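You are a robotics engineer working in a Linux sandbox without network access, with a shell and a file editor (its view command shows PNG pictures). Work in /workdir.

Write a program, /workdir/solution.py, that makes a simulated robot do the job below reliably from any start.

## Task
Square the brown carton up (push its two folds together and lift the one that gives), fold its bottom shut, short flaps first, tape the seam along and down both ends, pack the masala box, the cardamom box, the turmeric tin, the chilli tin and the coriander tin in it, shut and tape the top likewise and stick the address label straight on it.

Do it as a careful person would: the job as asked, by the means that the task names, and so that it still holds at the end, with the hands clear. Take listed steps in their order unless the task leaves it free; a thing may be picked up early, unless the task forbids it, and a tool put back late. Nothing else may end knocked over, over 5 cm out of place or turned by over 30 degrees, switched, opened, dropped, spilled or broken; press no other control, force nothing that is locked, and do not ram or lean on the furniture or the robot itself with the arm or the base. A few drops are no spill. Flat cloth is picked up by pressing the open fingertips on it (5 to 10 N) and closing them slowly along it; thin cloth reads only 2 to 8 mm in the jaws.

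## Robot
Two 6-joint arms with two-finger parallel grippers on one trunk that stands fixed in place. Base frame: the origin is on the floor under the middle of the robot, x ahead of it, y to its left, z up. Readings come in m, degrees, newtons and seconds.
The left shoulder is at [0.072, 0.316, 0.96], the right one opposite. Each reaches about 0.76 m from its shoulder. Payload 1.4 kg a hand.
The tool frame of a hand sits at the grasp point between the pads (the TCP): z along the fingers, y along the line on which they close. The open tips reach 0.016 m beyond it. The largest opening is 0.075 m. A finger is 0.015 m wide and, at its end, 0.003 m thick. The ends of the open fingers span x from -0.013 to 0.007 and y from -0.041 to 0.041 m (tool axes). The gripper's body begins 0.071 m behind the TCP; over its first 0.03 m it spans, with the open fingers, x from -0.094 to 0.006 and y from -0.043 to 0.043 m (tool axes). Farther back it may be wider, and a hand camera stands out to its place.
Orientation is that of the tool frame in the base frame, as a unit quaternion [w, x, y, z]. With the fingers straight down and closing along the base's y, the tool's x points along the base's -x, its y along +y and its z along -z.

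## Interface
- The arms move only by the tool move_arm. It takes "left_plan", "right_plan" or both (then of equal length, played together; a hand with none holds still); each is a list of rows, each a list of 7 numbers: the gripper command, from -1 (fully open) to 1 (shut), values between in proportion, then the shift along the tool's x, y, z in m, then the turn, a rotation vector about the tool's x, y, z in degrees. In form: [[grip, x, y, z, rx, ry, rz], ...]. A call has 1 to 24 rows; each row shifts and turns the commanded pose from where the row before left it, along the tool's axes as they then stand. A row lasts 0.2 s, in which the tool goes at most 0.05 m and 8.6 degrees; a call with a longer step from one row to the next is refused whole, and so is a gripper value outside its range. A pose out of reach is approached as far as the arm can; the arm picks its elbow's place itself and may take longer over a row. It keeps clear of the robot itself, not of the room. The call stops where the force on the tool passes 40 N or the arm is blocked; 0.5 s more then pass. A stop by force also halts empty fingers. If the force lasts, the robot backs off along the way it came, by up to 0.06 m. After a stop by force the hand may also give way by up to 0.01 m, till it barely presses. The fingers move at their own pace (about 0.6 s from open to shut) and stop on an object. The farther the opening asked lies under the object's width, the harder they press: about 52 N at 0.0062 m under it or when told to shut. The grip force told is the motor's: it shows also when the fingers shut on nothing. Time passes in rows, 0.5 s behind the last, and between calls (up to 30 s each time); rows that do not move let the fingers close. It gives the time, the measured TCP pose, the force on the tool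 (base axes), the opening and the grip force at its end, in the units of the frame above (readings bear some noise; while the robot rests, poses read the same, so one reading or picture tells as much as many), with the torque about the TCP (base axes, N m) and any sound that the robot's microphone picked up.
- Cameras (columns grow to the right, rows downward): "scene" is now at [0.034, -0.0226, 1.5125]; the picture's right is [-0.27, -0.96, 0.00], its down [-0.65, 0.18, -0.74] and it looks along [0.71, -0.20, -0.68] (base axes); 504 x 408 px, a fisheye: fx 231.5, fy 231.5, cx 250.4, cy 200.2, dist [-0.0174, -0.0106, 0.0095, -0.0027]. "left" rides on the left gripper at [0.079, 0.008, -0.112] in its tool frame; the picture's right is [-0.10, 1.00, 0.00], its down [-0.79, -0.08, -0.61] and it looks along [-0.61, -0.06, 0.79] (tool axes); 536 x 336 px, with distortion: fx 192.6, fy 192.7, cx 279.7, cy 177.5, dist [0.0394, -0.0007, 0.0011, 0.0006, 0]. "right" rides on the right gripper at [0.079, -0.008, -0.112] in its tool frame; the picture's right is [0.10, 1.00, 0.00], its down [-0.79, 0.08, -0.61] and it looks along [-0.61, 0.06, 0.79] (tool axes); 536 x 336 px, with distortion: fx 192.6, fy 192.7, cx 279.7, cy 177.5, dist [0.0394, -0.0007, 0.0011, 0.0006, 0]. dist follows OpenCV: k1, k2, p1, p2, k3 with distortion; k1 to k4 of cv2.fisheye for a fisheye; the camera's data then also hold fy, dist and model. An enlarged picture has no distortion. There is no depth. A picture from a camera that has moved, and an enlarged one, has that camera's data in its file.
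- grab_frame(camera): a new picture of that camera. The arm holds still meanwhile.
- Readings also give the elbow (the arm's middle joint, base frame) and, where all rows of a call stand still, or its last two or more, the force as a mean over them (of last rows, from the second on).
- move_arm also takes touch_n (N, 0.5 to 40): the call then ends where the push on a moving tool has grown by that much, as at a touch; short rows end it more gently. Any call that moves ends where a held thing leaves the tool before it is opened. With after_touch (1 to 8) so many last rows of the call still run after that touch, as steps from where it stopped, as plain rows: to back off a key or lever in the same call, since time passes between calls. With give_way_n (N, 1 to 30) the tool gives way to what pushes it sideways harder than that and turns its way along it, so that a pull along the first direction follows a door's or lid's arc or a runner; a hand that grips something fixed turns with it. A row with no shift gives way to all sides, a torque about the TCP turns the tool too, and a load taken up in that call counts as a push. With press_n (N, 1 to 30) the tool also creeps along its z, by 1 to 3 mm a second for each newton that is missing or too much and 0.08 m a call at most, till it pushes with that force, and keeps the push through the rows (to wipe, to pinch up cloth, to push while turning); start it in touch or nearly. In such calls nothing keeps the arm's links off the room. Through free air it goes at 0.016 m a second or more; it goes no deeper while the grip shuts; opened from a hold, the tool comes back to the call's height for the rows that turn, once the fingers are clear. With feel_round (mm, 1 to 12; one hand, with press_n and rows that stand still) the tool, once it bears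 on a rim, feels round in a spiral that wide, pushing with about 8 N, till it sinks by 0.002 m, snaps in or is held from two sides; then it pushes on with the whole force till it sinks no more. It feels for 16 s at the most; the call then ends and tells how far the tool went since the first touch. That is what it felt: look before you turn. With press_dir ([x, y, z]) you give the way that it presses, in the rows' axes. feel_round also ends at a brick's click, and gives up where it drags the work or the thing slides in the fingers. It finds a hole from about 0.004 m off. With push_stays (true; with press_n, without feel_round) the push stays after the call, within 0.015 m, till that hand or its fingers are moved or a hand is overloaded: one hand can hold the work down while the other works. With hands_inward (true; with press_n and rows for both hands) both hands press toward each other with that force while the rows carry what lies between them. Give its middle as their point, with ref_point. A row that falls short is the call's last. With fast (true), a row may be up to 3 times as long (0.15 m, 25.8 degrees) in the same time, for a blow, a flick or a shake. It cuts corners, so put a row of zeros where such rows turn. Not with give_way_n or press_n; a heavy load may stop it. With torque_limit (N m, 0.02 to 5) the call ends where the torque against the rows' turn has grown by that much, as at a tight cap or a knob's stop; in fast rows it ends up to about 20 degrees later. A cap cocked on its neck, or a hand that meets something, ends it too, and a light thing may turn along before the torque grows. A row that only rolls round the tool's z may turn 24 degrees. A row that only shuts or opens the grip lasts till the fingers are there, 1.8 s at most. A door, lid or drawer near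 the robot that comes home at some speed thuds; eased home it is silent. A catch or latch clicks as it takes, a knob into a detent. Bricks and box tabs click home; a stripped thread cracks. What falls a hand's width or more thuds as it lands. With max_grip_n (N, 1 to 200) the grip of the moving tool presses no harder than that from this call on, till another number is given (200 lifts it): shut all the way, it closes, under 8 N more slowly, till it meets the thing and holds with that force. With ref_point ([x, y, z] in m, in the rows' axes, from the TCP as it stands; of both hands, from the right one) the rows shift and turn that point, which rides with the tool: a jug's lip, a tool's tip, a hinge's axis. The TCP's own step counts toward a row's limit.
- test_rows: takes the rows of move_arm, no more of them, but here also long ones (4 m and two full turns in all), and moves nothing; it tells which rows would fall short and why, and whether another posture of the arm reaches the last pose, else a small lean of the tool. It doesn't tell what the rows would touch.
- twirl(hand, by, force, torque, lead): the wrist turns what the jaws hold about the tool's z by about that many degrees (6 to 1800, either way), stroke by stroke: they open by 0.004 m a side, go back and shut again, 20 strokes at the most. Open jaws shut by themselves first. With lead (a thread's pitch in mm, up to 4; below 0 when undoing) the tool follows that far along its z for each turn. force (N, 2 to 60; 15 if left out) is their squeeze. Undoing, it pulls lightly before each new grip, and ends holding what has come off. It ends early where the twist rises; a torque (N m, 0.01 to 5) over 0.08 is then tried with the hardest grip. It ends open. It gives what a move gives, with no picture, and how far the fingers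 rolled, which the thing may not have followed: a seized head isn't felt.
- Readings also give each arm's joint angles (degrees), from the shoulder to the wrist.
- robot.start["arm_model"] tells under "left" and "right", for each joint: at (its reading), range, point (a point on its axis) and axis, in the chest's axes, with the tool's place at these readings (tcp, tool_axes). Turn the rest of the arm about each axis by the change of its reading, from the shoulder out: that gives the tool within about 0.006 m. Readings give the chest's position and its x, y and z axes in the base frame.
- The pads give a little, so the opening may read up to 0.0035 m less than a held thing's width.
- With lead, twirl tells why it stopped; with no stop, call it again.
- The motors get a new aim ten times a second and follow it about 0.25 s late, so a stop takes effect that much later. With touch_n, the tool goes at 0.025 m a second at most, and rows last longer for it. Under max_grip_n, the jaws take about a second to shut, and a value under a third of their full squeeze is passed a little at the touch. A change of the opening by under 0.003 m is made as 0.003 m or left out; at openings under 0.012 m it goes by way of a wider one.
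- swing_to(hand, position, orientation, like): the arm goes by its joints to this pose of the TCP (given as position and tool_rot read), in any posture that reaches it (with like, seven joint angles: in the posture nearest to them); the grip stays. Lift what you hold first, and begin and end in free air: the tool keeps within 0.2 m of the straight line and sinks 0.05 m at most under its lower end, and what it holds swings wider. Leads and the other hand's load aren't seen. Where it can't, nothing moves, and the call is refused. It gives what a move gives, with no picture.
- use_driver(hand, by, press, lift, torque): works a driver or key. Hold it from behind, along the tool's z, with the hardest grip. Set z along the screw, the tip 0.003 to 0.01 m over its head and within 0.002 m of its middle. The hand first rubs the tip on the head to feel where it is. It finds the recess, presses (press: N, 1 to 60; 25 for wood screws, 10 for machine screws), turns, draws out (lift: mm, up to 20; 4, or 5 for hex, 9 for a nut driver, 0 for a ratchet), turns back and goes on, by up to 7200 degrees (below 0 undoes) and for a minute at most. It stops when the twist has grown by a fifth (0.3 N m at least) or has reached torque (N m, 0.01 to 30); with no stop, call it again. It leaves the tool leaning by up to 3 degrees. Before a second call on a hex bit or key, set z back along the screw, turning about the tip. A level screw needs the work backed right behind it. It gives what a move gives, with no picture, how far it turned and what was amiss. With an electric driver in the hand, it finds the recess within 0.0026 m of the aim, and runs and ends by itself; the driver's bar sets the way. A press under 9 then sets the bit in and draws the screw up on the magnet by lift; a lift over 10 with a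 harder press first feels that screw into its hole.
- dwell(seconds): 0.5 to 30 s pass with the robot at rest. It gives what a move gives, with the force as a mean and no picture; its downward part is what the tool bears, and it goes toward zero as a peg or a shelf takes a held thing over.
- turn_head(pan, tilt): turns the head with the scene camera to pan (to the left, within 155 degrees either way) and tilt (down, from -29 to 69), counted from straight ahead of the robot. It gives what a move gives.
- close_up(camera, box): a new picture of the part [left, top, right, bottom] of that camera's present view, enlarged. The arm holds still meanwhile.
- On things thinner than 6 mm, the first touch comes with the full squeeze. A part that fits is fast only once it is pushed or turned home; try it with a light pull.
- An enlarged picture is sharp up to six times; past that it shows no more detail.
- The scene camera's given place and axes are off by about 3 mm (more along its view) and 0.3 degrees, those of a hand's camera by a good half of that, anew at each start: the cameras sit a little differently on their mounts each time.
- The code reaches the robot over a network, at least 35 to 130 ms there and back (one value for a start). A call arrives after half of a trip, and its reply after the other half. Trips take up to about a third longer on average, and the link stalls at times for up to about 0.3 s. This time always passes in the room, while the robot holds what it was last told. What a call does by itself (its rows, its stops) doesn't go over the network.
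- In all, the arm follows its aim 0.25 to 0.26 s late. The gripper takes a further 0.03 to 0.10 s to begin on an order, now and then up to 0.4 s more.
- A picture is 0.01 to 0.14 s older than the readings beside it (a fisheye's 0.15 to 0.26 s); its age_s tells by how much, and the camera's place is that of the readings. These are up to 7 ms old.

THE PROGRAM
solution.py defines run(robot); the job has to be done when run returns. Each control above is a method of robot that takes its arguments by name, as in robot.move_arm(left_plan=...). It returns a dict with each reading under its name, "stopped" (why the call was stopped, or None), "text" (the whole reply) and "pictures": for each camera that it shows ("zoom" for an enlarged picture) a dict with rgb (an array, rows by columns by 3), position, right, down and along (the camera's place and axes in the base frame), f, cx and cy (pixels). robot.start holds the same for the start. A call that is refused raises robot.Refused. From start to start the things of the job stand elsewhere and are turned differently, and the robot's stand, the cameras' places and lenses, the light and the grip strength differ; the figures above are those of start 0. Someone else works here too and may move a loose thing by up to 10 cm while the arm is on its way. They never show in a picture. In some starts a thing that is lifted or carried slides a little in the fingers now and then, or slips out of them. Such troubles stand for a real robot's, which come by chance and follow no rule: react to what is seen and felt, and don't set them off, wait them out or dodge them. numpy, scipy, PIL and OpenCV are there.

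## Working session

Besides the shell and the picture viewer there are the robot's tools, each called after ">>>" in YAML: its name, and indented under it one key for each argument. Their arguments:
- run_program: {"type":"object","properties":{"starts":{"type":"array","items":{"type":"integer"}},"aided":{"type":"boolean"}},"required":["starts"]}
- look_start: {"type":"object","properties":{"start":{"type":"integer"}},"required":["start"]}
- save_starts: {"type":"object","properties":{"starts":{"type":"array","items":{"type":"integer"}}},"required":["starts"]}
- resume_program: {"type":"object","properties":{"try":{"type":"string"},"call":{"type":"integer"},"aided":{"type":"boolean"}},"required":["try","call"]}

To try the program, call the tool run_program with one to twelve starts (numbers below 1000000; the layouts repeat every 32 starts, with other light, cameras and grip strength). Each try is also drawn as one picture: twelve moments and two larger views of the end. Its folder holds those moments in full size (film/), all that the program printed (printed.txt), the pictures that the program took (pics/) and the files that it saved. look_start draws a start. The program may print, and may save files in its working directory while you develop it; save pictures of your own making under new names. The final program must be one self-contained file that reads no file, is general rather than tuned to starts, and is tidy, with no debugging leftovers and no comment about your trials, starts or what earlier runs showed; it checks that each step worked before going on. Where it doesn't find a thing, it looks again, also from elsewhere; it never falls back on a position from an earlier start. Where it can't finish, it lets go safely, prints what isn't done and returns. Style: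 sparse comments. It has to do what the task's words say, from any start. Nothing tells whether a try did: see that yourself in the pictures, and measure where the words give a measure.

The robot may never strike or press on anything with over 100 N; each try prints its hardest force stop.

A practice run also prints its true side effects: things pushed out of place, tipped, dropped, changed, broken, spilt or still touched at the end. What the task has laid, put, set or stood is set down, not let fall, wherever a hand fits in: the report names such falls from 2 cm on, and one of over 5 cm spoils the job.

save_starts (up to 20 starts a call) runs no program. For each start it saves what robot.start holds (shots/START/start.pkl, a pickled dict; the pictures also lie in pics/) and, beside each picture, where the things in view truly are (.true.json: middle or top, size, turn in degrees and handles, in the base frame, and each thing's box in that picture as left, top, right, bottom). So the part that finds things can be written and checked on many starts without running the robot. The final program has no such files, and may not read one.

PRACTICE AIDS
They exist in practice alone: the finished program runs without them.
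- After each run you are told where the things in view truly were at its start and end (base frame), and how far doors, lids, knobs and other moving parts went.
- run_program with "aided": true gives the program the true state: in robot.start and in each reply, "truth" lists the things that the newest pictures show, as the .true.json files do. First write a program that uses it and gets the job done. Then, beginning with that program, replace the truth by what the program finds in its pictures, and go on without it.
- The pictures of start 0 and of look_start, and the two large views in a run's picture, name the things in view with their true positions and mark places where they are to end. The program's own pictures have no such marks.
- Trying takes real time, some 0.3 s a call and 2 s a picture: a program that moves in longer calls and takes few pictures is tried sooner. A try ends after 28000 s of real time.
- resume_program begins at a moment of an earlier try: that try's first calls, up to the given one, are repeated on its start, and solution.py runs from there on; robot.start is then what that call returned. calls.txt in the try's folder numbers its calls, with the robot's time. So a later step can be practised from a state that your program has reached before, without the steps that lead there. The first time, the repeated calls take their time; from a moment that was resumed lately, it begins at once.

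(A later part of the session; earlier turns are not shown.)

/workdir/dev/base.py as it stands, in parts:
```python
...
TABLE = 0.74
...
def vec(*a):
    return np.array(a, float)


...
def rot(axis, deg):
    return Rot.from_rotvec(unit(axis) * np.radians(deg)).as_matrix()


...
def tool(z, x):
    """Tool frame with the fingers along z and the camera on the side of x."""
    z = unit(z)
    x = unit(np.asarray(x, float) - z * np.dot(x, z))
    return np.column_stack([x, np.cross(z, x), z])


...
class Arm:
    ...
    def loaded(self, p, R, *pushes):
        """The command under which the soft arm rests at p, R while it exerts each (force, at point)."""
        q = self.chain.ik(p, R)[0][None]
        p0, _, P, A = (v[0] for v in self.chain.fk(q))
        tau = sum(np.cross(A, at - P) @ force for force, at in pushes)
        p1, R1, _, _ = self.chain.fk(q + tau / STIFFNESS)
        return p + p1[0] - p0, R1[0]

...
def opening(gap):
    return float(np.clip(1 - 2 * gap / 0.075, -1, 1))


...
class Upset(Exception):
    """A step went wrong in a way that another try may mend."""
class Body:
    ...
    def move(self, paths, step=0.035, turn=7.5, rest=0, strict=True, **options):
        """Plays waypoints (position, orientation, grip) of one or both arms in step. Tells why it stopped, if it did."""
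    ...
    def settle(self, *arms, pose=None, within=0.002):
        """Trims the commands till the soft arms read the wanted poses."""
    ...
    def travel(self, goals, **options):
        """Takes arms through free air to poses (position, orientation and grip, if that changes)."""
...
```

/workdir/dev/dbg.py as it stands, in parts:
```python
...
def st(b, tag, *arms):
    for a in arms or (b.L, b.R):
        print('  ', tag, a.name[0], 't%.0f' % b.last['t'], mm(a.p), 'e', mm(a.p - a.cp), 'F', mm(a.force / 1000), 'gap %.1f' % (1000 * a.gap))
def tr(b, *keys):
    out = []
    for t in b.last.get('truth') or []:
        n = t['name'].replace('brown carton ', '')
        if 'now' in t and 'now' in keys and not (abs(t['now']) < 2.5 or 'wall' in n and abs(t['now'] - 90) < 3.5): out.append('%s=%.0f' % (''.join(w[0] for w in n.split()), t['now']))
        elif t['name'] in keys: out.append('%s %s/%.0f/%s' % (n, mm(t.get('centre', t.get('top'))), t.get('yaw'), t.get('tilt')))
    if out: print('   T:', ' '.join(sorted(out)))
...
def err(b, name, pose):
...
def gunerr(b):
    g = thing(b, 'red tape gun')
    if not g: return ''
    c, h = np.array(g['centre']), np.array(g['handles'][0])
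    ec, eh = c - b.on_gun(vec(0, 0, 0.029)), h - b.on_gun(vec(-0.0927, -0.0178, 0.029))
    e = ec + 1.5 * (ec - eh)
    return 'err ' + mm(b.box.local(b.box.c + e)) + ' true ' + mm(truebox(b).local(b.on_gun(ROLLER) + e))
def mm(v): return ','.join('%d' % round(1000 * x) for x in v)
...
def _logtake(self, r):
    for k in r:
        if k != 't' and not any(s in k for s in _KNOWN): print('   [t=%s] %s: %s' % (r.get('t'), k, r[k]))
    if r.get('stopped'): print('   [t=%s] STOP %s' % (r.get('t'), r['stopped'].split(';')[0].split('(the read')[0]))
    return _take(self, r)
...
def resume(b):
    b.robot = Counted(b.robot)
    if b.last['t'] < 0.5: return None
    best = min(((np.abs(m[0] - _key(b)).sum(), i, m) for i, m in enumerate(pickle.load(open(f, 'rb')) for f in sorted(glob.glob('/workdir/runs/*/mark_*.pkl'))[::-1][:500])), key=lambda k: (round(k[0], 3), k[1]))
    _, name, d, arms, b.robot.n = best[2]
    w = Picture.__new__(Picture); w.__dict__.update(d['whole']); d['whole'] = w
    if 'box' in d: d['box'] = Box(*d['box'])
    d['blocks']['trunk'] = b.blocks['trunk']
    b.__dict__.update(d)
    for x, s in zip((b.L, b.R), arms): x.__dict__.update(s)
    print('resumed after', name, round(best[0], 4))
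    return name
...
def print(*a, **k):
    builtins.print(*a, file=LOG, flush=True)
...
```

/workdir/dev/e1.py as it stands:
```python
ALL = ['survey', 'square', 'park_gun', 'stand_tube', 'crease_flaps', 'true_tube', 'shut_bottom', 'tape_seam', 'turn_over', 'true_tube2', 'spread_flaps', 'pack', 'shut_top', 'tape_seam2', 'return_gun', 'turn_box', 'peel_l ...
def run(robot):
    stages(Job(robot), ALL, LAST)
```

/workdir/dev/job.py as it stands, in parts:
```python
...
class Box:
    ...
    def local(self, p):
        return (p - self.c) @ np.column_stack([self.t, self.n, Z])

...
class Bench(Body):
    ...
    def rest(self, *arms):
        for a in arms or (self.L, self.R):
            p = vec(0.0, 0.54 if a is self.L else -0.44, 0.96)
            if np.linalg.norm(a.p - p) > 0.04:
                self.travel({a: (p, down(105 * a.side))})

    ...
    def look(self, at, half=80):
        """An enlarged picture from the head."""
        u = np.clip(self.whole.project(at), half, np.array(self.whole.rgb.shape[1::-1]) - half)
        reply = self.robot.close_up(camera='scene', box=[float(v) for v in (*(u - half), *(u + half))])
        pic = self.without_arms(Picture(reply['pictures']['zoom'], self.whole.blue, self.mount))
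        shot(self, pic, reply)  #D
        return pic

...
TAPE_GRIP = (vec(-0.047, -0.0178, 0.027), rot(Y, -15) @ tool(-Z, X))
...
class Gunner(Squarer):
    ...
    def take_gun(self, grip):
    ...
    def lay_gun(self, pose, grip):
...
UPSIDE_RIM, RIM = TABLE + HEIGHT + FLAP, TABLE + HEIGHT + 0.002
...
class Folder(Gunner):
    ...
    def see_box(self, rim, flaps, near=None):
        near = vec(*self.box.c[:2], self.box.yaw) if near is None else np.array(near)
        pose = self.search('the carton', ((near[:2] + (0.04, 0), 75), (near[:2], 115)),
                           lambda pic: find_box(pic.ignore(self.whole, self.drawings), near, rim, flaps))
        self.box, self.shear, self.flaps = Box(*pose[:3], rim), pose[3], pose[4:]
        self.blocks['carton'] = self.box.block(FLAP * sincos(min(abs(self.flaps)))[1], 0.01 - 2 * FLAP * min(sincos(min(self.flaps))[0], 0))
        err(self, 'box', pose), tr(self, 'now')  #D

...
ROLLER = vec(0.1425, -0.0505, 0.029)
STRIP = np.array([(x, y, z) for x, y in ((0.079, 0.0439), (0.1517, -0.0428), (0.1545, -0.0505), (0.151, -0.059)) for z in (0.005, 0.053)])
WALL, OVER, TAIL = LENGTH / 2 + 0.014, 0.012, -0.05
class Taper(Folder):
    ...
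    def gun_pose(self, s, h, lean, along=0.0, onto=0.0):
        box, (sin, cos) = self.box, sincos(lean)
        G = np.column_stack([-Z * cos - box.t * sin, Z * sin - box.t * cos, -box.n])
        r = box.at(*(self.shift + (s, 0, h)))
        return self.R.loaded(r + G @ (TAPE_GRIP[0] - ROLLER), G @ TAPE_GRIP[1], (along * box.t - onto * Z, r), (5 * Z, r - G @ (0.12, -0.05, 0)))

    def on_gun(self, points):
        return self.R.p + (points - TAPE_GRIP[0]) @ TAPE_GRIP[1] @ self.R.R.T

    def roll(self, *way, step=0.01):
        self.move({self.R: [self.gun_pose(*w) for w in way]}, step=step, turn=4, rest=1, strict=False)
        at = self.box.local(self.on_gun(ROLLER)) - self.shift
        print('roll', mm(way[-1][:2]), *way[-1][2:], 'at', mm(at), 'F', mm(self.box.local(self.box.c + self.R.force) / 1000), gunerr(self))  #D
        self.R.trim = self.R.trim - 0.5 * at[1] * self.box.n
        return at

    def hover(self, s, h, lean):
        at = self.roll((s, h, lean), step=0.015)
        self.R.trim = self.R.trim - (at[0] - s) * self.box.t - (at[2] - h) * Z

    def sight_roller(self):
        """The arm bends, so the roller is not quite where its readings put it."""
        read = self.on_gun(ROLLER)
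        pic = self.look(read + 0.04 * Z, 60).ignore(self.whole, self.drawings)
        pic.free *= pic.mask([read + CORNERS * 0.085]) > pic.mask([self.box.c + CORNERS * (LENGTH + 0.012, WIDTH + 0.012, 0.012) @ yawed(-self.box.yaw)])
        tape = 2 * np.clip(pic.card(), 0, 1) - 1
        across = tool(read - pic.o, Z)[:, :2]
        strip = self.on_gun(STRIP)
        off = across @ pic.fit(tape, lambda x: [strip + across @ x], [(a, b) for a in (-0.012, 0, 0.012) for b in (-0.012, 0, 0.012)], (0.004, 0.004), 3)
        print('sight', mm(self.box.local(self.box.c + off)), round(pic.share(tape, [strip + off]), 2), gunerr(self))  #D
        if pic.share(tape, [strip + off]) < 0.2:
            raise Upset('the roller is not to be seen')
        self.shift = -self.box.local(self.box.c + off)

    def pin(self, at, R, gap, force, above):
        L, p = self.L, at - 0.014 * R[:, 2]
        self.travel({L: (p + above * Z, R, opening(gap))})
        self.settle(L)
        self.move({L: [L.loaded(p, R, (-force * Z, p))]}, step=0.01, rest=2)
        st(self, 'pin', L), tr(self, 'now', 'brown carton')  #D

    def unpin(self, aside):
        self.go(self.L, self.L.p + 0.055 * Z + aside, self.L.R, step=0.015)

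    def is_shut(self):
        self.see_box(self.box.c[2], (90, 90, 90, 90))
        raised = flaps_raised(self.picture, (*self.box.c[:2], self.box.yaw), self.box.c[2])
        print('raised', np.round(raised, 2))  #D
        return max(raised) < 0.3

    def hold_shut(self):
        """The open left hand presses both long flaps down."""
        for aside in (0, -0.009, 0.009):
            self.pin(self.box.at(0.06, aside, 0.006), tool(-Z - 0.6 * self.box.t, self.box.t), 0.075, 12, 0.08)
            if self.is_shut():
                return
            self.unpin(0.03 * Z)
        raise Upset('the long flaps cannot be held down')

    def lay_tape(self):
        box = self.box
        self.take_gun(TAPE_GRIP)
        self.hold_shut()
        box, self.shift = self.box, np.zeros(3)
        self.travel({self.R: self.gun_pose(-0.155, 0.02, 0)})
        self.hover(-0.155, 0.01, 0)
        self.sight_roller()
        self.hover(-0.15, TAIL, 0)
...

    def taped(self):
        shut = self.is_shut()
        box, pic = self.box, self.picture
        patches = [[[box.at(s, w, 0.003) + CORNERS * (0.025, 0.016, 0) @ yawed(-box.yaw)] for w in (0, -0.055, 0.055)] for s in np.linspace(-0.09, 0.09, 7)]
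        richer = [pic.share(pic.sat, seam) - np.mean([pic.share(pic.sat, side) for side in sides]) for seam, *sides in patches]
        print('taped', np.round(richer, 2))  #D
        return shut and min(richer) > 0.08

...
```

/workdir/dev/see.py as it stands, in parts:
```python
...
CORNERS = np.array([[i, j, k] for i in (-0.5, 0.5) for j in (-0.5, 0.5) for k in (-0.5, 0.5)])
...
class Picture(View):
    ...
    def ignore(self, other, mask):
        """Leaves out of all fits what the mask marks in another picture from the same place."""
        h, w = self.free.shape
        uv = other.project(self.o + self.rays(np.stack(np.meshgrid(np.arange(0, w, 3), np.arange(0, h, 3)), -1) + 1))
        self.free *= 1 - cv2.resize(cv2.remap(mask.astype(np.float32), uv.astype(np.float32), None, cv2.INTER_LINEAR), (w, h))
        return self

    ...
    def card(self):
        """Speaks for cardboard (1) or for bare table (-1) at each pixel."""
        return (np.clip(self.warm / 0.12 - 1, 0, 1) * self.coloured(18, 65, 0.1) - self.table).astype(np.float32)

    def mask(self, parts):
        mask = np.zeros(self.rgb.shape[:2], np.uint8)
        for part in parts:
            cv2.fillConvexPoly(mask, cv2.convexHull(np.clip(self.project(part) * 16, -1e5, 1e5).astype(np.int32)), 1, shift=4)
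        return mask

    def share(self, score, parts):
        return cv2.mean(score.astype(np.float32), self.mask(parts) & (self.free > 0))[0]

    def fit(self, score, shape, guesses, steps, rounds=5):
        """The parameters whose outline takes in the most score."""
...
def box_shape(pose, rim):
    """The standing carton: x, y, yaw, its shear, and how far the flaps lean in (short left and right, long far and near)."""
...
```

```bash
cd /workdir/dev; python3 - <<'E'
s = open('job.py').read()
a = s.index('    def sight_roller(self):'); b = s.index('    def unpin(self')
s = s[:a] + '''    def sight_roller(self):
        """The arm bends, so the roller is not quite where its readings put it. Beside the carton it shows against the table."""
        self.shift = vec(0, -0.16, TABLE + 0.09 - self.box.c[2])
        self.travel({self.R: self.gun_pose(-0.06, 0, 0)})
        read = self.on_gun(ROLLER)
        pic = self.look(read + 0.04 * Z, 60).ignore(self.whole, self.drawings)
        pic.free *= pic.mask([read + CORNERS * 0.085]) > pic.mask(box_shape((*self.box.c[:2], self.box.yaw, 0, *self.flaps), self.box.c[2]))
        tape = 2 * np.clip(pic.card(), 0, 1) - 1
        across = tool(read - pic.o, Z)[:, :2]
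        strip = self.on_gun(STRIP)
        off = across @ pic.fit(tape, lambda x: [strip + across @ x], [(a, b) for a in (-0.015, 0, 0.015) for b in (-0.015, 0, 0.015)], (0.004, 0.004), 3)
        print('sight', mm(self.box.local(self.box.c + off)), round(pic.share(tape, [strip + off]), 2), gunerr(self))  #D
        if pic.share(tape, [strip + off]) < 0.2:
            raise Upset('the roller is not to be seen')
        self.shift = -self.box.local(self.box.c + off)

    def pin(self, at, R, gap, force, above):
        L, p = self.L, at - 0.014 * R[:, 2]
        self.travel({L: (p + above * Z, R, opening(gap))})
        self.settle(L)
        push = 0.3 * force
        for _ in range(4):
            self.move({L: [L.loaded(p, R, (-push * Z, p))]}, step=0.01, rest=2)
            if L.force[2] > force - 3:
                break
            push += min(0.8 * (force - L.force[2]), 8)
        st(self, 'pin', L)  #D

''' + s[b:]
s = s.replace("tool(-Z - 0.6 * self.box.t, self.box.t), 0.075, 12, 0.08)", "tool(-Z - 0.6 * self.box.t, self.box.t), 0.075, 24, 0.08)")
s = s.replace("r = box.at(*(self.shift + (s, 0, h)))", "r = box.at(*(self.shift + (s, 0.0008 * abs(along), h)))")
a = s.index('    def lay_tape(self):'); b = s.index('    def taped(self):')
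s = s[:a] + '''    def hears(self, sound, *way):
        self.heard = []
        for w in way:
            self.roll(w)
        return sound in self.heard

    def start_tape(self):
        """Rolls up the far end. The tape rips off its roll once it has taken."""
        self.travel({self.R: self.gun_pose(-0.15, 0.02, 0)})
        for aside in (0, 0.011, -0.022):
            self.shift[1] += aside
            self.roll((-0.15, -0.03, 0), step=0.015)
            self.hover(-0.15, TAIL, 0)
            if self.hears('rip', (-WALL, TAIL, 0, 9), (-WALL, -0.03, 0, 9, -1)):
                return self.roll((-WALL, -0.016, 0, 9, -2), (-WALL, -0.01, 0, 1, -1))
        raise Upset('the tape does not take')

    def end_tape(self):
        """Rolls down the near end and tips the gun back till its blade cuts."""
        self.roll((0.1, 0.018, 54), (0.132, 0.018, 54), (0.132, -0.008, 54, 0, 2))
        self.roll((WALL, -0.01, 54, -7, 2))
        self.down_the_end = self.hears('rip', (WALL, TAIL, 54, -7, 3))
        lean = next((a for a in range(54, 13, -5) if self.hears('snap', (WALL, TAIL, a, -1.5))), 14)
        self.roll((0.145, TAIL, lean), (0.145, 0.05, 10), step=0.015)

    def lay_tape(self):
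        self.down_the_end = False
        self.take_gun(TAPE_GRIP)
        self.sight_roller()
        self.hold_shut()
        box = self.box
        self.start_tape()
        self.roll((-WALL, 0.017, 5, 0, -1), (-0.103, 0.017, 10))
        self.shift[2] += self.roll((-0.103, OVER, 12, 0.3, 7))[2] - OVER
        self.roll((-0.05, OVER, 15, 1, 7))
        self.unpin(0.02 * box.t)
        self.pin(box.at(0, 0.06, 0.004), tool(-Z - 1.4 * box.n - 0.55 * box.t, -Z), 0.04, 20, 0.03)
        self.roll((0.02, OVER, 30, 1, 7))
        at = self.roll((0.08, OVER, 50, 1, 7))
        self.shift[2] += at[2] - OVER
        self.roll((0.18 - at[0], OVER, 54, 1, 7))
        self.end_tape()
        self.unpin(0.03 * box.n)
        self.rest(self.L)
        self.lay_gun(self.park, TAPE_GRIP)

''' + s[b:]
s = s.replace("return shut and min(richer) > 0.08", "return shut and self.down_the_end and min(richer) > 0.08")
s = s.replace("""        print('roll', mm(way[-1][:2]), *way[-1][2:], 'at', mm(at), 'F', mm(self.box.local(self.box.c + self.R.force) / 1000), gunerr(self))  #D""",
"""        if way[-1][3:4] != (-1.5,) or 'snap' in self.heard: print('roll', mm(way[-1][:2]), *way[-1][2:], 'at', mm(at), 'F', mm(self.box.local(self.box.c + self.R.force) / 1000), gunerr(self), self.last.get('heard', ''))  #D""")
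s = s.replace("        err(self, 'box', pose), tr(self, 'now')  #D", "        err(self, 'box', pose)  #D")
open('job.py', 'w').write(s)
s = open('dbg.py').read()
s = s.replace("if k != 't' and not any(s in k for s in _KNOWN)", "if k != 't' and not any(s in k for s in _KNOWN) and not (k == 'heard' and set(r[k].split(', ')) == {'rip'})")
s = s.replace("    d['blocks']['trunk'] = b.blocks['trunk']\n", """    d['blocks']['trunk'] = b.blocks['trunk']
    x, low, high = d['card']; d['blocks']['card'] = [(vec(x, (low + high) / 2, TABLE) + rot(Y, 20) @ (0.06, 0, 0.15), rot(Y, 20), vec(0.12, high - low, 0.3))]
    if 'box' in d and d['box'].c[2] < 0.87: d['box'].c[2] = RIM
""")
open('dbg.py', 'w').write(s)
E
./upto peel_label
```

```text
(no output)
```

>>> resume_program:
  try: "079_start56"
  call: 487
  aided: true

```text
start 56: the program ran to its end; ended at 1224 s after 99 calls; force stops 0; side effects: spice label is still touched; picture: runs/084_start56/film.png
truly, at the start (base frame, m): masala box middle [0.337, 0.451, 0.758], turned 41.0 degrees; brown carton inside top [0.366, 0.141, 0.818], turned -104.0 degrees; cardamom box middle [0.614, 0.327, 0.758], turned -95.0 degrees; turmeric tin middle [0.431, 0.306, 0.76], turned -154.0 degrees; chilli tin middle [0.251, 0.238, 0.76], turned -153.0 degrees; coriander tin middle [0.609, 0.196, 0.76], turned 167.0 degrees; address label middle [0.268, -0.523, 0.815], turned -61.0 degrees; brown carton back bottom flap middle [0.287, 0.006, 0.751], turned to 0.0 degrees (shut 90.0, open 0.0); brown carton back wall middle [0.373, -0.016, 0.751], turned to 178.0 degrees (shut 90.0, open 0.0); brown carton left bottom flap middle [0.336, 0.184, 0.748], turned to 0.0 degrees (shut 90.0, open 0.0);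 brown carton front bottom flap middle [0.323, 0.151, 0.742], turned to 0.0 degrees (shut 90.0, open 0.0); brown carton back top flap middle [0.459, -0.037, 0.751], turned to 0.0 degrees (shut 90.0, open 0.0); brown carton left wall middle [0.418, 0.164, 0.748], turned to 2.0 degrees (shut 90.0, open 0.0); brown carton front top flap middle [0.496, 0.108, 0.742], turned to 0.0 degrees (shut 90.0, open 0.0); brown carton left top flap middle [0.5, 0.143, 0.748], turned to 0.0 degrees (shut 90.0, open 0.0); red tape gun middle [0.388, -0.331, 0.769], turned 2.0 degrees
truly, at the end (base frame, m): brown carton middle [0.424, 0.123, 0.792], turned 25.0 degrees; address label middle [0.483, 0.037, 0.906], turned -64.0 degrees; brown carton back top flap middle [0.478, 0.021, 0.843], turned to 90.2 degrees (shut 90.0, open 0.0); brown carton left top flap middle [0.392, 0.025, 0.839], turned to 89.9 degrees (shut 90.0, open 0.0); brown carton front top flap middle [0.44, 0.088, 0.843], turned to 90.2 degrees (shut 90.0, open 0.0); brown carton right top flap middle [0.526, 0.085, 0.839], turned to 89.9 degrees (shut 90.0, open 0.0); brown carton back wall middle [0.494, -0.013, 0.792], turned to 92.5 degrees (shut 90.0, open 0.0); brown carton left wall middle [0.358, 0.007, 0.792], turned to 87.5 degrees (shut 90.0, open 0.0); brown carton left bottom flap middle [0.392, 0.025, 0.745], turned to 89.7 degrees (shut 90.0, open 0.0); brown carton right wall middle [0.56, 0.102, 0.792], turned to 87.5 degrees (shut 90.0, open 0.0); leaflet middle [0.772, 0.06, 0.873], turned -88.0 degrees; red tape gun middle [0.387, -0.331, 0.769], turned 4.0 degrees
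truly, parts that move: brown carton back bottom flap turns from 90 (shut) to 0 (open) degrees: 0 at the start, 0 to 90.2 on the way, 90 at the end; brown carton back wall turns from 90 (shut) to 0 (open) degrees: 178 at the start, 92.5 to 178 on the way, 92.5 at the end; brown carton left bottom flap turns from 90 (shut) to 0 (open) degrees: 0 at the start, 0 to 89.7 on the way, 89.7 at the end; brown carton front bottom flap turns from 90 (shut) to 0 (open) degrees: 0 at the start, 0 to 90.2 on the way, 90.2 at the end; brown carton back top flap turns from 90 (shut) to 0 (open) degrees: 0 at the start, 0 to 90.3 on the way, 90.2 at the end; brown carton left wall turns from 90 (shut) to 0 (open) degrees: 2 at the start, 2 to 87.5 on the way, 87.5 at the end; brown carton front top flap turns from 90 (shut) to 0 (open) degrees: 0 at the start, 0 to 90.3 on the way, 90.2 at the end; brown carton left top flap turns from 90 (shut) to 0 (open) degrees: 0 at the start, 0 to 90 on the way, 89.9 at the end
```

```bash
/workdir/lg 084 | head -60
```

```text
#### /workdir/runs/084_start56
resumed after shut_top 0.0038
gun hover (([1., 1., 0.]), (-0.3))
 gun r t1038 333,-277,769 e 1,0,2 F -1,0,2 gap 21.8
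sight 0,5,1 0.4 err 0,7,2 true -59,-155,-11
 pin l t1057 404,92,863 e 10,-5,12 F -4,2,22 gap 74.2
seen box 465,52 149,0,90,90,90,90 err 2,-2 -0.4 90
raised [0. 0.]
roll -150,-30 0 at -150,5,-26 F -1,0,-2 err 3,6,0 true -148,4,-27 
roll -150,-50 0 at -151,2,-47 F -1,2,-2 err 4,8,0 true -149,3,-48 
roll -124,-50 0 9 at -112,2,-57 F -13,4,-4 err -13,4,1 true -128,-1,-57 rip
 [t=1066.8] heard: snap, rip
roll -124,-30 0 9 -1 at -113,5,-39 F -10,1,-8 err -13,3,0 true -128,1,-41 snap, rip
roll -124,-10 0 1 -1 at -123,2,-12 F 0,-1,-5 err -2,6,-2 true -127,2,-15 rip
roll -103,17 10 at -103,0,16 F -2,4,-4 err 2,6,-1 true -103,0,14 
roll -103,12 12 0.3 7 at -101,-2,11 F -2,3,5 err -2,8,4 true -104,0,13 rip
roll -50,12 15 1 7 at -52,1,12 F -3,3,5 err -2,7,4 true -56,2,14 rip
 pin l t1087 494,120,850 e -3,-24,31 F 1,2,20 gap 39.9
roll 20,12 30 1 7 at 27,1,12 F -1,4,5 err 0,7,4 true 25,4,14 rip, rip, rip
roll 80,12 50 1 7 at 85,-2,11 F -2,-3,5 err -1,4,5 true 83,-2,14 rip, rip
roll 95,12 54 1 7 at 99,-4,12 F -1,-1,5 err 0,5,3 true 97,-3,12 rip
roll 132,-8 54 0 2 at 136,-7,-16 F -1,-1,-1 err 1,6,0 true 135,-5,-19 
roll 124,-10 54 -7 2 at 118,-8,-14 F 6,-3,-2 err 5,7,-2 true 122,-6,-19 rip
 [t=1101.9] heard: rip, snap, rip
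roll 124,-50 54 -7 3 at 119,-7,-59 F 6,-1,-2 err 5,7,-3 true 122,-4,-66 rip, snap, rip
 [t=1106.9] heard: snap
roll 124,-50 39 -1.5 at 122,7,-44 F 3,5,-6 err 5,6,-2 true 125,8,-50 snap
roll 145,50 10 at 144,10,54 F 0,-2,-7 err 4,8,-2 true 146,13,49 
 laid r t1129 336,-269,769 e 0,-1,3 F 0,0,2 gap 21.8
seen box 466,52 149,0,90,90,90,90 err 2,-1 -0.4 90
raised [0. 0.01]
taped [0.29 0.29 0.29 0.29 0.3 0.3 0.3 ]
== tape_seam2 @543 t=1140 cpu=5
gun hover (([4., 0., 0.]), (-0.4))
 gun r t1148 318,-236,764 e 1,0,-2 F -1,1,2 gap 21.8
 laid r t1156 303,-352,768 e 0,-1,3 F 1,-1,-1 gap 21.8
== return_gun @559 t=1166 cpu=6
seen box 458,55 205,0,90,90,90,90 err 2,1 0.0 90
== turn_box @570 t=1198 cpu=6
 label r t1211 220,-552,837 e 3,1,9 F -7,-5,9 gap 2.6
 T: address label 207,-558,869/-60/54
 T: address label 483,38,906/-65/44
== peel_label @586 t=1224 cpu=7
```

```bash
cd /workdir; ls dev | head -100; wc -l dev/base.py dev/see.py dev/job.py dev/dbg.py dev/e1.py; cat upto lg; cat dev/base.py
```

```text
base.py
dbg.py
e1.py
e2.py
job.py
lay.py
mk.sh
off.py
offjob.py
offsee.py
old
see.py
t24.py
t25.py
t26.py
t27.py
t28.py
t29.py
t30.py
t31.py
t32.py
t33.py
t34.py
t35.py
upto
  394 dev/base.py
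  270 dev/see.py
 1042 dev/job.py
  123 dev/dbg.py
    3 dev/e1.py
 1832 total
#!/bin/bash
# usage: lg RUN [pattern of the stage to start from]
for d in /workdir/runs/$1_*; do echo "#### $d"; if [ -n "$2" ]; then sed -n "/$2/,\$p" $d/log.txt; else cat $d/log.txt; fi | sed 's/array//g; s/np.float64//g; s/brown carton /bc /g; s/=-0/=0/g; s/   */ /g' | cut -c1-200; done
from contextlib import suppress
from functools import lru_cache

import numpy as np
import cv2
from scipy.spatial.transform import Rotation as Rot
from scipy.optimize import least_squares

TABLE = 0.74
X, Y, Z = np.eye(3)
SWEEP = np.array([1.0, 1.0, 0.8, 0.5, 0.5, 0.3])
STIFFNESS = np.array([350.0, 350.0, 350.0, 10.0, 11.0, 10.0])


def vec(*a):
    return np.array(a, float)


def unit(v):
    v = np.asarray(v, float)
    return v / np.linalg.norm(v)


def rot(axis, deg):
    return Rot.from_rotvec(unit(axis) * np.radians(deg)).as_matrix()


def turn_between(Ra, Rb):
    return Rot.from_matrix(Ra.T @ Rb).as_rotvec(degrees=True)


def tool(z, x):
    """Tool frame with the fingers along z and the camera on the side of x."""
    z = unit(z)
    x = unit(np.asarray(x, float) - z * np.dot(x, z))
    return np.column_stack([x, np.cross(z, x), z])


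def down(yaw=0.0):
    return rot(Z, yaw) @ tool(-Z, -X)


def wrap(a, period=360.0):
    return (a + period / 2) % period - period / 2


def heading(v):
    return np.degrees(np.arctan2(v[1], v[0]))


def sincos(deg):
    return np.sin(np.radians(deg)), np.cos(np.radians(deg))


def yawed(deg):
    s, c = sincos(deg)
    return np.array([[c, -s, 0], [s, c, 0], [0, 0, 1.0]])


def lifted(p, z):
    return vec(p[0], p[1], z)


class Chain:
    def __init__(self, model, chest, side):
        used = [0, 1, 3, 4, 5, 6]
        self.side = side
        self.at = np.radians(np.array(model['at'])[used])
        self.limits = np.radians(np.array(model['range'])[used])
        self.points = np.array(model['point'])[used] + chest
        self.axes = np.array([unit(a) for a in np.array(model['axis'])[used]])
        self.cross = [np.cross(np.eye(3), a) for a in self.axes]
        self.tcp = np.array(model['tcp']) + chest
        self.R = Rot.from_matrix(np.array(model['tool_axes']).T).as_matrix()
        self.level = [v[0] for v in self.fk(np.radians([[0, 0, 90, 0, 90, 0]]))]
        self.base = lifted(self.level[2][0], 0)

    def fk(self, Q):
        """Tool positions and orientations, and the joints' points and axes, for rows of joint angles."""
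        R, t, P, A = np.tile(np.eye(3), (len(Q), 1, 1)), np.zeros((len(Q), 3)), [], []
        for i in range(6):
            P.append(R @ self.points[i] + t)
            A.append(R @ self.axes[i])
            a, K = (Q[:, i] - self.at[i])[:, None, None], self.cross[i]
            R = R @ (np.eye(3) + np.sin(a) * K + (1 - np.cos(a)) * (K @ K))
            t = P[-1] - R @ self.points[i]
        return R @ self.tcp + t, R @ self.R, np.stack(P, 1), np.stack(A, 1)

    def ik(self, p, R):
        """Joint angles for one or many poses, and their margin in degrees to the limits (below 0: out of reach)."""
        tcp, flat, (_, shoulder, elbow, knuckle, wrist, _), _ = self.level
        wrist, fore, upper = lifted(wrist, knuckle[2]), knuckle - elbow, elbow[2] - shoulder[2]
        M = R @ flat.T
        w = p + M @ (wrist - tcp) - self.base
        swing = np.arctan2(w[..., 1], w[..., 0])
        c, s = np.cos(swing), np.sin(swing)
        aside = M[..., 1, :] * c[..., None] - M[..., 0, :] * s[..., None]
        pitch = np.arctan2(-M[..., 2, 0], M[..., 0, 0] * c + M[..., 1, 0] * s)
        link, long = wrist[0] - knuckle[0], np.hypot(fore[0], fore[2])
        out = np.hypot(w[..., 0], w[..., 1]) - link * np.cos(pitch) - shoulder[0] + self.base[0]
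        up = w[..., 2] + link * np.sin(pitch) - shoulder[2]
        bend = np.arccos(np.clip((out ** 2 + up ** 2 - upper ** 2 - long ** 2) / (2 * upper * long), -1, 1))
        q2 = np.arctan2(out, up) - np.arctan2(long * np.sin(bend), upper + long * np.cos(bend))
        q3 = bend + np.arctan2(fore[2], fore[0])
        q = np.stack([-self.side * swing, q2, q3, pitch - q2 - q3 + np.pi / 2, np.pi / 2 + self.side * np.arcsin(np.clip(aside[..., 0], -1, 1)),
                      self.side * np.arctan2(aside[..., 2], aside[..., 1])], -1)
        margin = np.minimum(q - self.limits[:, 0], self.limits[:, 1] - q).min(-1)
        return q, np.degrees(np.minimum(margin, 0.5 * bend - 0.12))


class Arm:
    def __init__(self, name, start):
        self.name = name
        self.side = 1 if name == 'left' else -1
        self.chain = Chain(start['arm_model'][name], np.array(start['chest position']), self.side)
        self.let_go()
        self.read(start)
        self.resync()
        self.grip = 1.0 if self.squeeze > 5 else opening(self.gap)

    def read(self, r):
        n = self.name
        w, x, y, z = r[n + '_tool_rot']
        self.p = np.array(r[n + '_position'])
        self.R = Rot.from_quat([x, y, z, w]).as_matrix()
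        self.q = np.radians(np.array(r[n + '_joint angles'])[[0, 1, 3, 4, 5, 6]])
        self.force = np.array(r.get(n + '_mean force', r[n + '_contact_force']))
        self.torque = np.array(r[n + '_wrist_torque'])
        self.gap = r[n + '_finger_gap']
        self.squeeze = r[n + '_gripper_force']

    @property
    def tip(self):
        return self.p + 0.016 * self.R[:, 2]

    def let_go(self):
        self.load, self.source = np.zeros((0, 4)), None

    def resync(self):
        self.cp, self.cR = self.sent = self.p, self.R
        self.trim, self.twist = np.zeros(3), np.eye(3)

    def balls(self, Q, gap, loaded=True):
        """Centres and radii of balls that cover arm, hand and load, for rows of joint angles."""
        p, R, P, A = self.chain.fk(np.atleast_2d(Q))
        hand = np.vstack([hand_spheres(gap), self.load[:None if loaded else 0]])
        joints = (p + R @ vec(-0.044, 0, -0.185), P[:, 3], P[:, 2], P[:, 1])
        links = [np.linspace(a, b, n, axis=1) for a, b, n in zip(joints, joints[1:], (3, 7, 7))]
        motor = joints[0] + 0.062 * self.side * A[:, 4]
        centres = np.concatenate([p[:, None] + hand[:, :3] @ R.transpose(0, 2, 1), motor[:, None], *links], axis=1)
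        return centres, np.r_[hand[:, 3], np.full(18, 0.038)]

    def loaded(self, p, R, *pushes):
        """The command under which the soft arm rests at p, R while it exerts each (force, at point)."""
        q = self.chain.ik(p, R)[0][None]
        p0, _, P, A = (v[0] for v in self.chain.fk(q))
        tau = sum(np.cross(A, at - P) @ force for force, at in pushes)
        p1, R1, _, _ = self.chain.fk(q + tau / STIFFNESS)
        return p + p1[0] - p0, R1[0]

    def margin(self, p, R):
        return self.chain.ik(p, R)[1]

    def leant(self, p, R, margin=5):
        """R with the fingers leant outward as far as the arm needs to reach p."""
        leans = Rot.from_rotvec(np.arange(0, 60, 1.5)[:, None] * unit(np.cross(p - self.chain.base, Z)), degrees=True).as_matrix() @ R
        return leans[np.argmax(self.margin(p, leans) > margin)]


def opening(gap):
    return float(np.clip(1 - 2 * gap / 0.075, -1, 1))


def subdivided(ways, step, turn):
    """Ways of equal length, filled in so that no row of any of them shifts or turns too far."""
    full = [[way[0]] for way in ways]
    for k in range(1, len(ways[0])):
        legs = [(way[k][0] - way[k - 1][0], turn_between(way[k - 1][1], way[k][1])) for way in ways]
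        n = max(1, *(int(np.ceil(max(np.linalg.norm(d) / step, np.linalg.norm(r) / turn) - 1e-6)) for d, r in legs))
        for rows, way, (d, r) in zip(full, ways, legs):
            (p, R, _), grip = way[k - 1], way[k][2]
            rows += [(p + d * s, R @ Rot.from_rotvec(r * s, degrees=True).as_matrix(), grip) for s in np.arange(1, n + 1) / n]
    return full


class Upset(Exception):
    """A step went wrong in a way that another try may mend."""


class Body:
    def __init__(self, robot):
        self.robot = robot
        self.L, self.R = Arm('left', robot.start), Arm('right', robot.start)
        self.last = robot.start
        self.heard = []
        self.blocks = {'table': [(vec(0.7, 0, TABLE - 0.1), np.eye(3), vec(1.0, 2.0, 0.2))],
                       'trunk': [(vec(-0.03, 0, 1.1), np.eye(3), vec(0.1, 0.12, 1.0)), (vec(0.04, 0, 0.875), np.eye(3), vec(0.232, 0.824, 0.03))]}
        self.dice = np.random.default_rng(0)

    def take(self, r):
        if 'left_position' in r:
            self.L.read(r)
            self.R.read(r)
            self.last = r
            self.heard += str(r.get('heard', '')).split(', ')
        return r

    def move(self, paths, step=0.035, turn=7.5, rest=0, strict=True, **options):
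        """Plays waypoints (position, orientation, grip) of one or both arms in step. Tells why it stopped, if it did."""
        wanted, ways = {}, []
        for a, way in paths.items():
            wanted[a] = (a.cp, a.cR, a.grip)
            ways.append([(*a.sent, a.grip)])
            for k in range(max(len(w) for w in paths.values())):
                p, R, g = (old if new is None else new for old, new in zip(wanted[a], (*way[min(k, len(way) - 1)], None, None)))
                wanted[a] = (p, a.leant(p, R, 0), g)
                ways[-1].append((p + a.trim, a.twist @ wanted[a][1], g))
        ways = [[way[0]] + [(p, a.leant(p, R, 0), g) for p, R, g in way[1:]] for a, way in zip(paths, subdivided(ways, step, turn))]
        ways = dict(zip(paths, subdivided(ways, 0.049, 8.5)))
        rows = {a: [[float(v) for v in (g, *(R0.T @ (p - p0)), *turn_between(R0, R))] for (p0, R0, _), (p, R, g) in zip(way, way[1:])]
                + [[float(way[-1][2])] + [0.0] * 6] * rest for a, way in ways.items()}
        total = len(next(iter(rows.values())))
        size = int(np.ceil(total / np.ceil(total / 24)))
        for i in range(0, total, size):
            r = self.take(self.robot.move_arm(**{a.name + '_plan': rows[a][i:i + size] for a in paths}, **options))
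            why = r['stopped'] or next((k for k in r if 'out of reach' in k), None)
            if why:
                for a in paths:
                    a.resync()
                    a.grip = rows[a][i][0]
                lost = [a for a in (self.L, self.R) if 'left the tool' in why and a.name + ' hand' in why and len(a.load)]
                for a in lost:
                    a.let_go()
                if strict or lost:
                    raise Upset(why)
                return why
        for a in paths:
            a.cp, a.cR, a.grip = np.array(wanted[a][0]), np.array(wanted[a][1]), wanted[a][2]
            a.sent = ways[a][-1][:2]
        return None

    def settle(self, *arms, pose=None, within=0.002):
        """Trims the commands till the soft arms read the wanted poses."""
        for _ in range(3):
            off = {a: pose or (a.cp, a.cR) for a in arms}
            off = {a: (p, R) for a, (p, R) in off.items()
                   if np.linalg.norm(p - a.p) > within or np.linalg.norm(turn_between(a.R, R)) > 1.2}
            if not off:
                return
            for a, (p, R) in off.items():
                a.trim = a.trim + p - a.p
                a.twist = a.twist @ R @ a.R.T
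            self.move({a: [(None,)] for a in off}, rest=1)

    def feel(self, poses, way, start=0.008, most=0.014):
        """Moves the hands in small steps along way till each bears on something. Tells how far beyond its pose that is."""
        self.move({a: [(p - start * way, *more)] for a, (p, *more) in poses.items()}, step=0.014)
        going = list(poses)
        for depth in np.arange(0.005 - start, most + 0.003, 0.005):
            before = {a: a.p for a in going}
            self.move({a: [(poses[a][0] + depth * way,)] for a in going}, rest=1)
            going = [a for a in going if (a.p - before[a]) @ way > 0.0022]
            if not going:
                break
        return {a: (a.p - poses[a][0]) @ way for a in poses}

    def other(self, arm):
        return self.R if arm is self.L else self.L

    def room(self, arm, Q, gap, beside=None, ignore=()):
        """How far the arm stays from the things and from the other arm, for rows of joint angles."""
        c, r = arm.balls(Q, gap)
        blocks = [k for name, ks in self.blocks.items() if name not in ignore for k in ks]
        least = np.min([(outside(c, *k) - r).min(1) for k in blocks], axis=0)
        other = self.other(arm)
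        c2, r2 = other.balls(other.q if beside is None else beside, other.gap)
        return np.min([least, apart(c, r, c2, r2), apart(c[:, :-17], r[:-17], c[:, -5:], r[-5:])], axis=0)

    def route(self, arm, goal, gap, wide=0.028):
        """Joint corners of a short way to the goal that keeps off everything known."""
        ends = np.array([arm.q, goal])
        tight = self.room(arm, ends, gap) - 0.004
        tips = arm.chain.fk(ends)[0]

        def lack(way):
            Q = np.vstack([np.linspace(a, b, 2 + int(np.abs(b - a).max() / 0.07)) for a, b in zip(way, way[1:])])
            near = np.linalg.norm(arm.chain.fk(Q)[0][:, None] - tips, axis=2)
            return (np.minimum(wide, (tight + 0.2 * near).min(1)) - self.room(arm, Q, gap)).max()

        def cost(way):
            return 400 * max(lack(way), 0) + sum(np.linalg.norm((b - a) * SWEEP) for a, b in zip(way, way[1:]))

        if lack(ends) <= 0:
            return ends
        low, high = (arm.chain.limits + vec(0.12, -0.12)).T
        lifts = [np.radians([0, -a, -e, 0, 0, 0]) for a in (0, 10, 25) for e in (0, 15, 30)]
        ways = [np.array([ends[0], *np.clip(ends + d, low, high), ends[1]]) for d in lifts]
        best, way = min(((cost(w), w) for w in ways), key=lambda cw: cw[0])
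        for k in range(400):
            if k >= 40 and k % 20 == 0 and lack(way) <= 0.001:
                break
            trial = way.copy()
            moved = self.dice.choice([[1, 0], [0, 1], [1, 1]])[:, None] * self.dice.normal(0, self.dice.choice([0.05, 0.15, 0.4]), 6)
            trial[1:3] = np.clip(trial[1:3] + moved, low, high)
            c = cost(trial)
            if c < best:
                best, way = c, trial
        return way

    def travel(self, goals, **options):
        """Takes arms through free air to poses (position, orientation and grip, if that changes)."""
        for a, (p, R, *grip) in goals.items():
            R = a.leant(p, R, 0)
            gap = max(a.gap, 0.0375 * (1 - grip[0])) if grip else a.gap
            for last in (False, True):
                way = self.route(a, a.chain.ik(p, R)[0], gap)
                Q = np.vstack([np.linspace(u, v, 2 + int(np.abs(v - u).max() / 0.17))[1:] for u, v in zip(way, way[1:])])
                a.trim, a.twist = np.zeros(3), np.eye(3)
                poses = list(zip(*a.chain.fk(Q)[:2]))[:-1] + [(p, R)]
                why = self.move({a: [(*w, *grip) for w in poses]}, strict=last, **{'step': 0.045, 'turn': 8.4, **options})
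                if not why:
                    break
                if 'out of reach' not in why:
                    raise Upset(why)

    def go(self, arm, p=None, R=None, grip=None, **options):
        return self.move({arm: [(p, R, grip)]}, **options)

    def play(self, *way, **options):
        return self.move({a: [poses[a] for poses in way] for a in way[0]}, **options)


class View:
    def __init__(self, pic):
        self.rgb = np.asarray(pic['rgb'])
        self.o = np.array(pic['position'], float)
        self.R = Rot.from_matrix(np.column_stack([pic['right'], pic['down'], pic['along']])).as_matrix()
        self.K = np.array([[pic['f'], 0, pic['cx']], [0, pic.get('fy', pic['f']), pic['cy']], [0, 0, 1.0]])
        self.fisheye = pic.get('model') == 'fisheye'
        self.dist = np.array(pic.get('dist', np.zeros(5)), float)

    def project(self, points):
        c = (np.asarray(points, float) - self.o) @ self.R
        flat = c.reshape(-1, 3)
        k = self.dist
        if self.fisheye:
            r = np.hypot(flat[:, 0], flat[:, 1]) + 1e-12
            t = np.arctan2(r, flat[:, 2])
            s = t * (1 + k[0] * t ** 2 + k[1] * t ** 4 + k[2] * t ** 6 + k[3] * t ** 8) / r
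            u, v = flat[:, 0] * s, flat[:, 1] * s
        else:
            x, y = (flat[:, :2] / np.maximum(flat[:, 2:], 1e-3)).T
            r2 = np.minimum(x * x + y * y, 9.0)
            s = 1 + k[0] * r2 + k[1] * r2 ** 2
            u = x * s + 2 * k[2] * x * y + k[3] * (r2 + 2 * x * x)
            v = y * s + k[2] * (r2 + 2 * y * y) + 2 * k[3] * x * y
        uv = np.stack([u * self.K[0, 0] + self.K[0, 2], v * self.K[1, 1] + self.K[1, 2]], -1)
        return uv.reshape(c.shape[:-1] + (2,))

    def rays(self, uv):
        uv = np.asarray(uv, float)
        undo = cv2.fisheye.undistortPoints if self.fisheye else cv2.undistortPoints
        n = undo(uv.reshape(-1, 1, 2), self.K, self.dist).reshape(-1, 2)
        return (np.c_[n, np.ones(len(n))] @ self.R.T).reshape(uv.shape[:-1] + (3,))

    def on_plane(self, uv, z):
        d = self.rays(uv)
        return self.o + d * (z - self.o[2]) / d[..., 2:]


@lru_cache(64)
def hand_spheres(gap):
    """Rows of x, y, z, radius in the tool frame."""
    s = []
    for z, thick in ((0.013, 0.003), (0.004, 0.006), (-0.008, 0.009), (-0.022, 0.013), (-0.038, 0.019), (-0.055, 0.026)):
        r, back = thick / 2, -0.005 - 1.26 * (0.015 - z)
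        for x in np.linspace(0.006 - r, back + r, 2 + int(-back / 0.015)):
            s += [(x, side * (gap / 2 + r), z, r) for side in (-1, 1)]
    s += [(x, y, -0.083, 0.012) for x in np.linspace(-0.085, -0.006, 6) for y in np.linspace(-0.035, 0.035, 5)]
    s += [(-0.044, 0, z, 0.032) for z in (-0.115, -0.14, -0.165)]
    s += [(0.08, 0, -0.125, 0.019), (0.055, 0, -0.13, 0.013), (0.03, 0, -0.13, 0.013), (0.005, 0, -0.13, 0.013)]
    return np.array(s)


def apart(centres, radii, others, sizes):
    """The least gap between two sets of balls, for each row."""
    d = (centres ** 2).sum(2)[:, :, None] + (others ** 2).sum(2)[:, None] - 2 * centres @ others.transpose(0, 2, 1)
    return (np.sqrt(np.maximum(d, 0)) - radii[:, None] - sizes).min((1, 2))


def outside(points, middle, axes, size):
    """Signed distance of points from a block."""
    d = np.abs((points - middle) @ axes) - np.asarray(size) / 2
    return np.linalg.norm(np.maximum(d, 0), axis=-1) + np.minimum(d.max(-1), 0)cat: upto: No such file or directory
```

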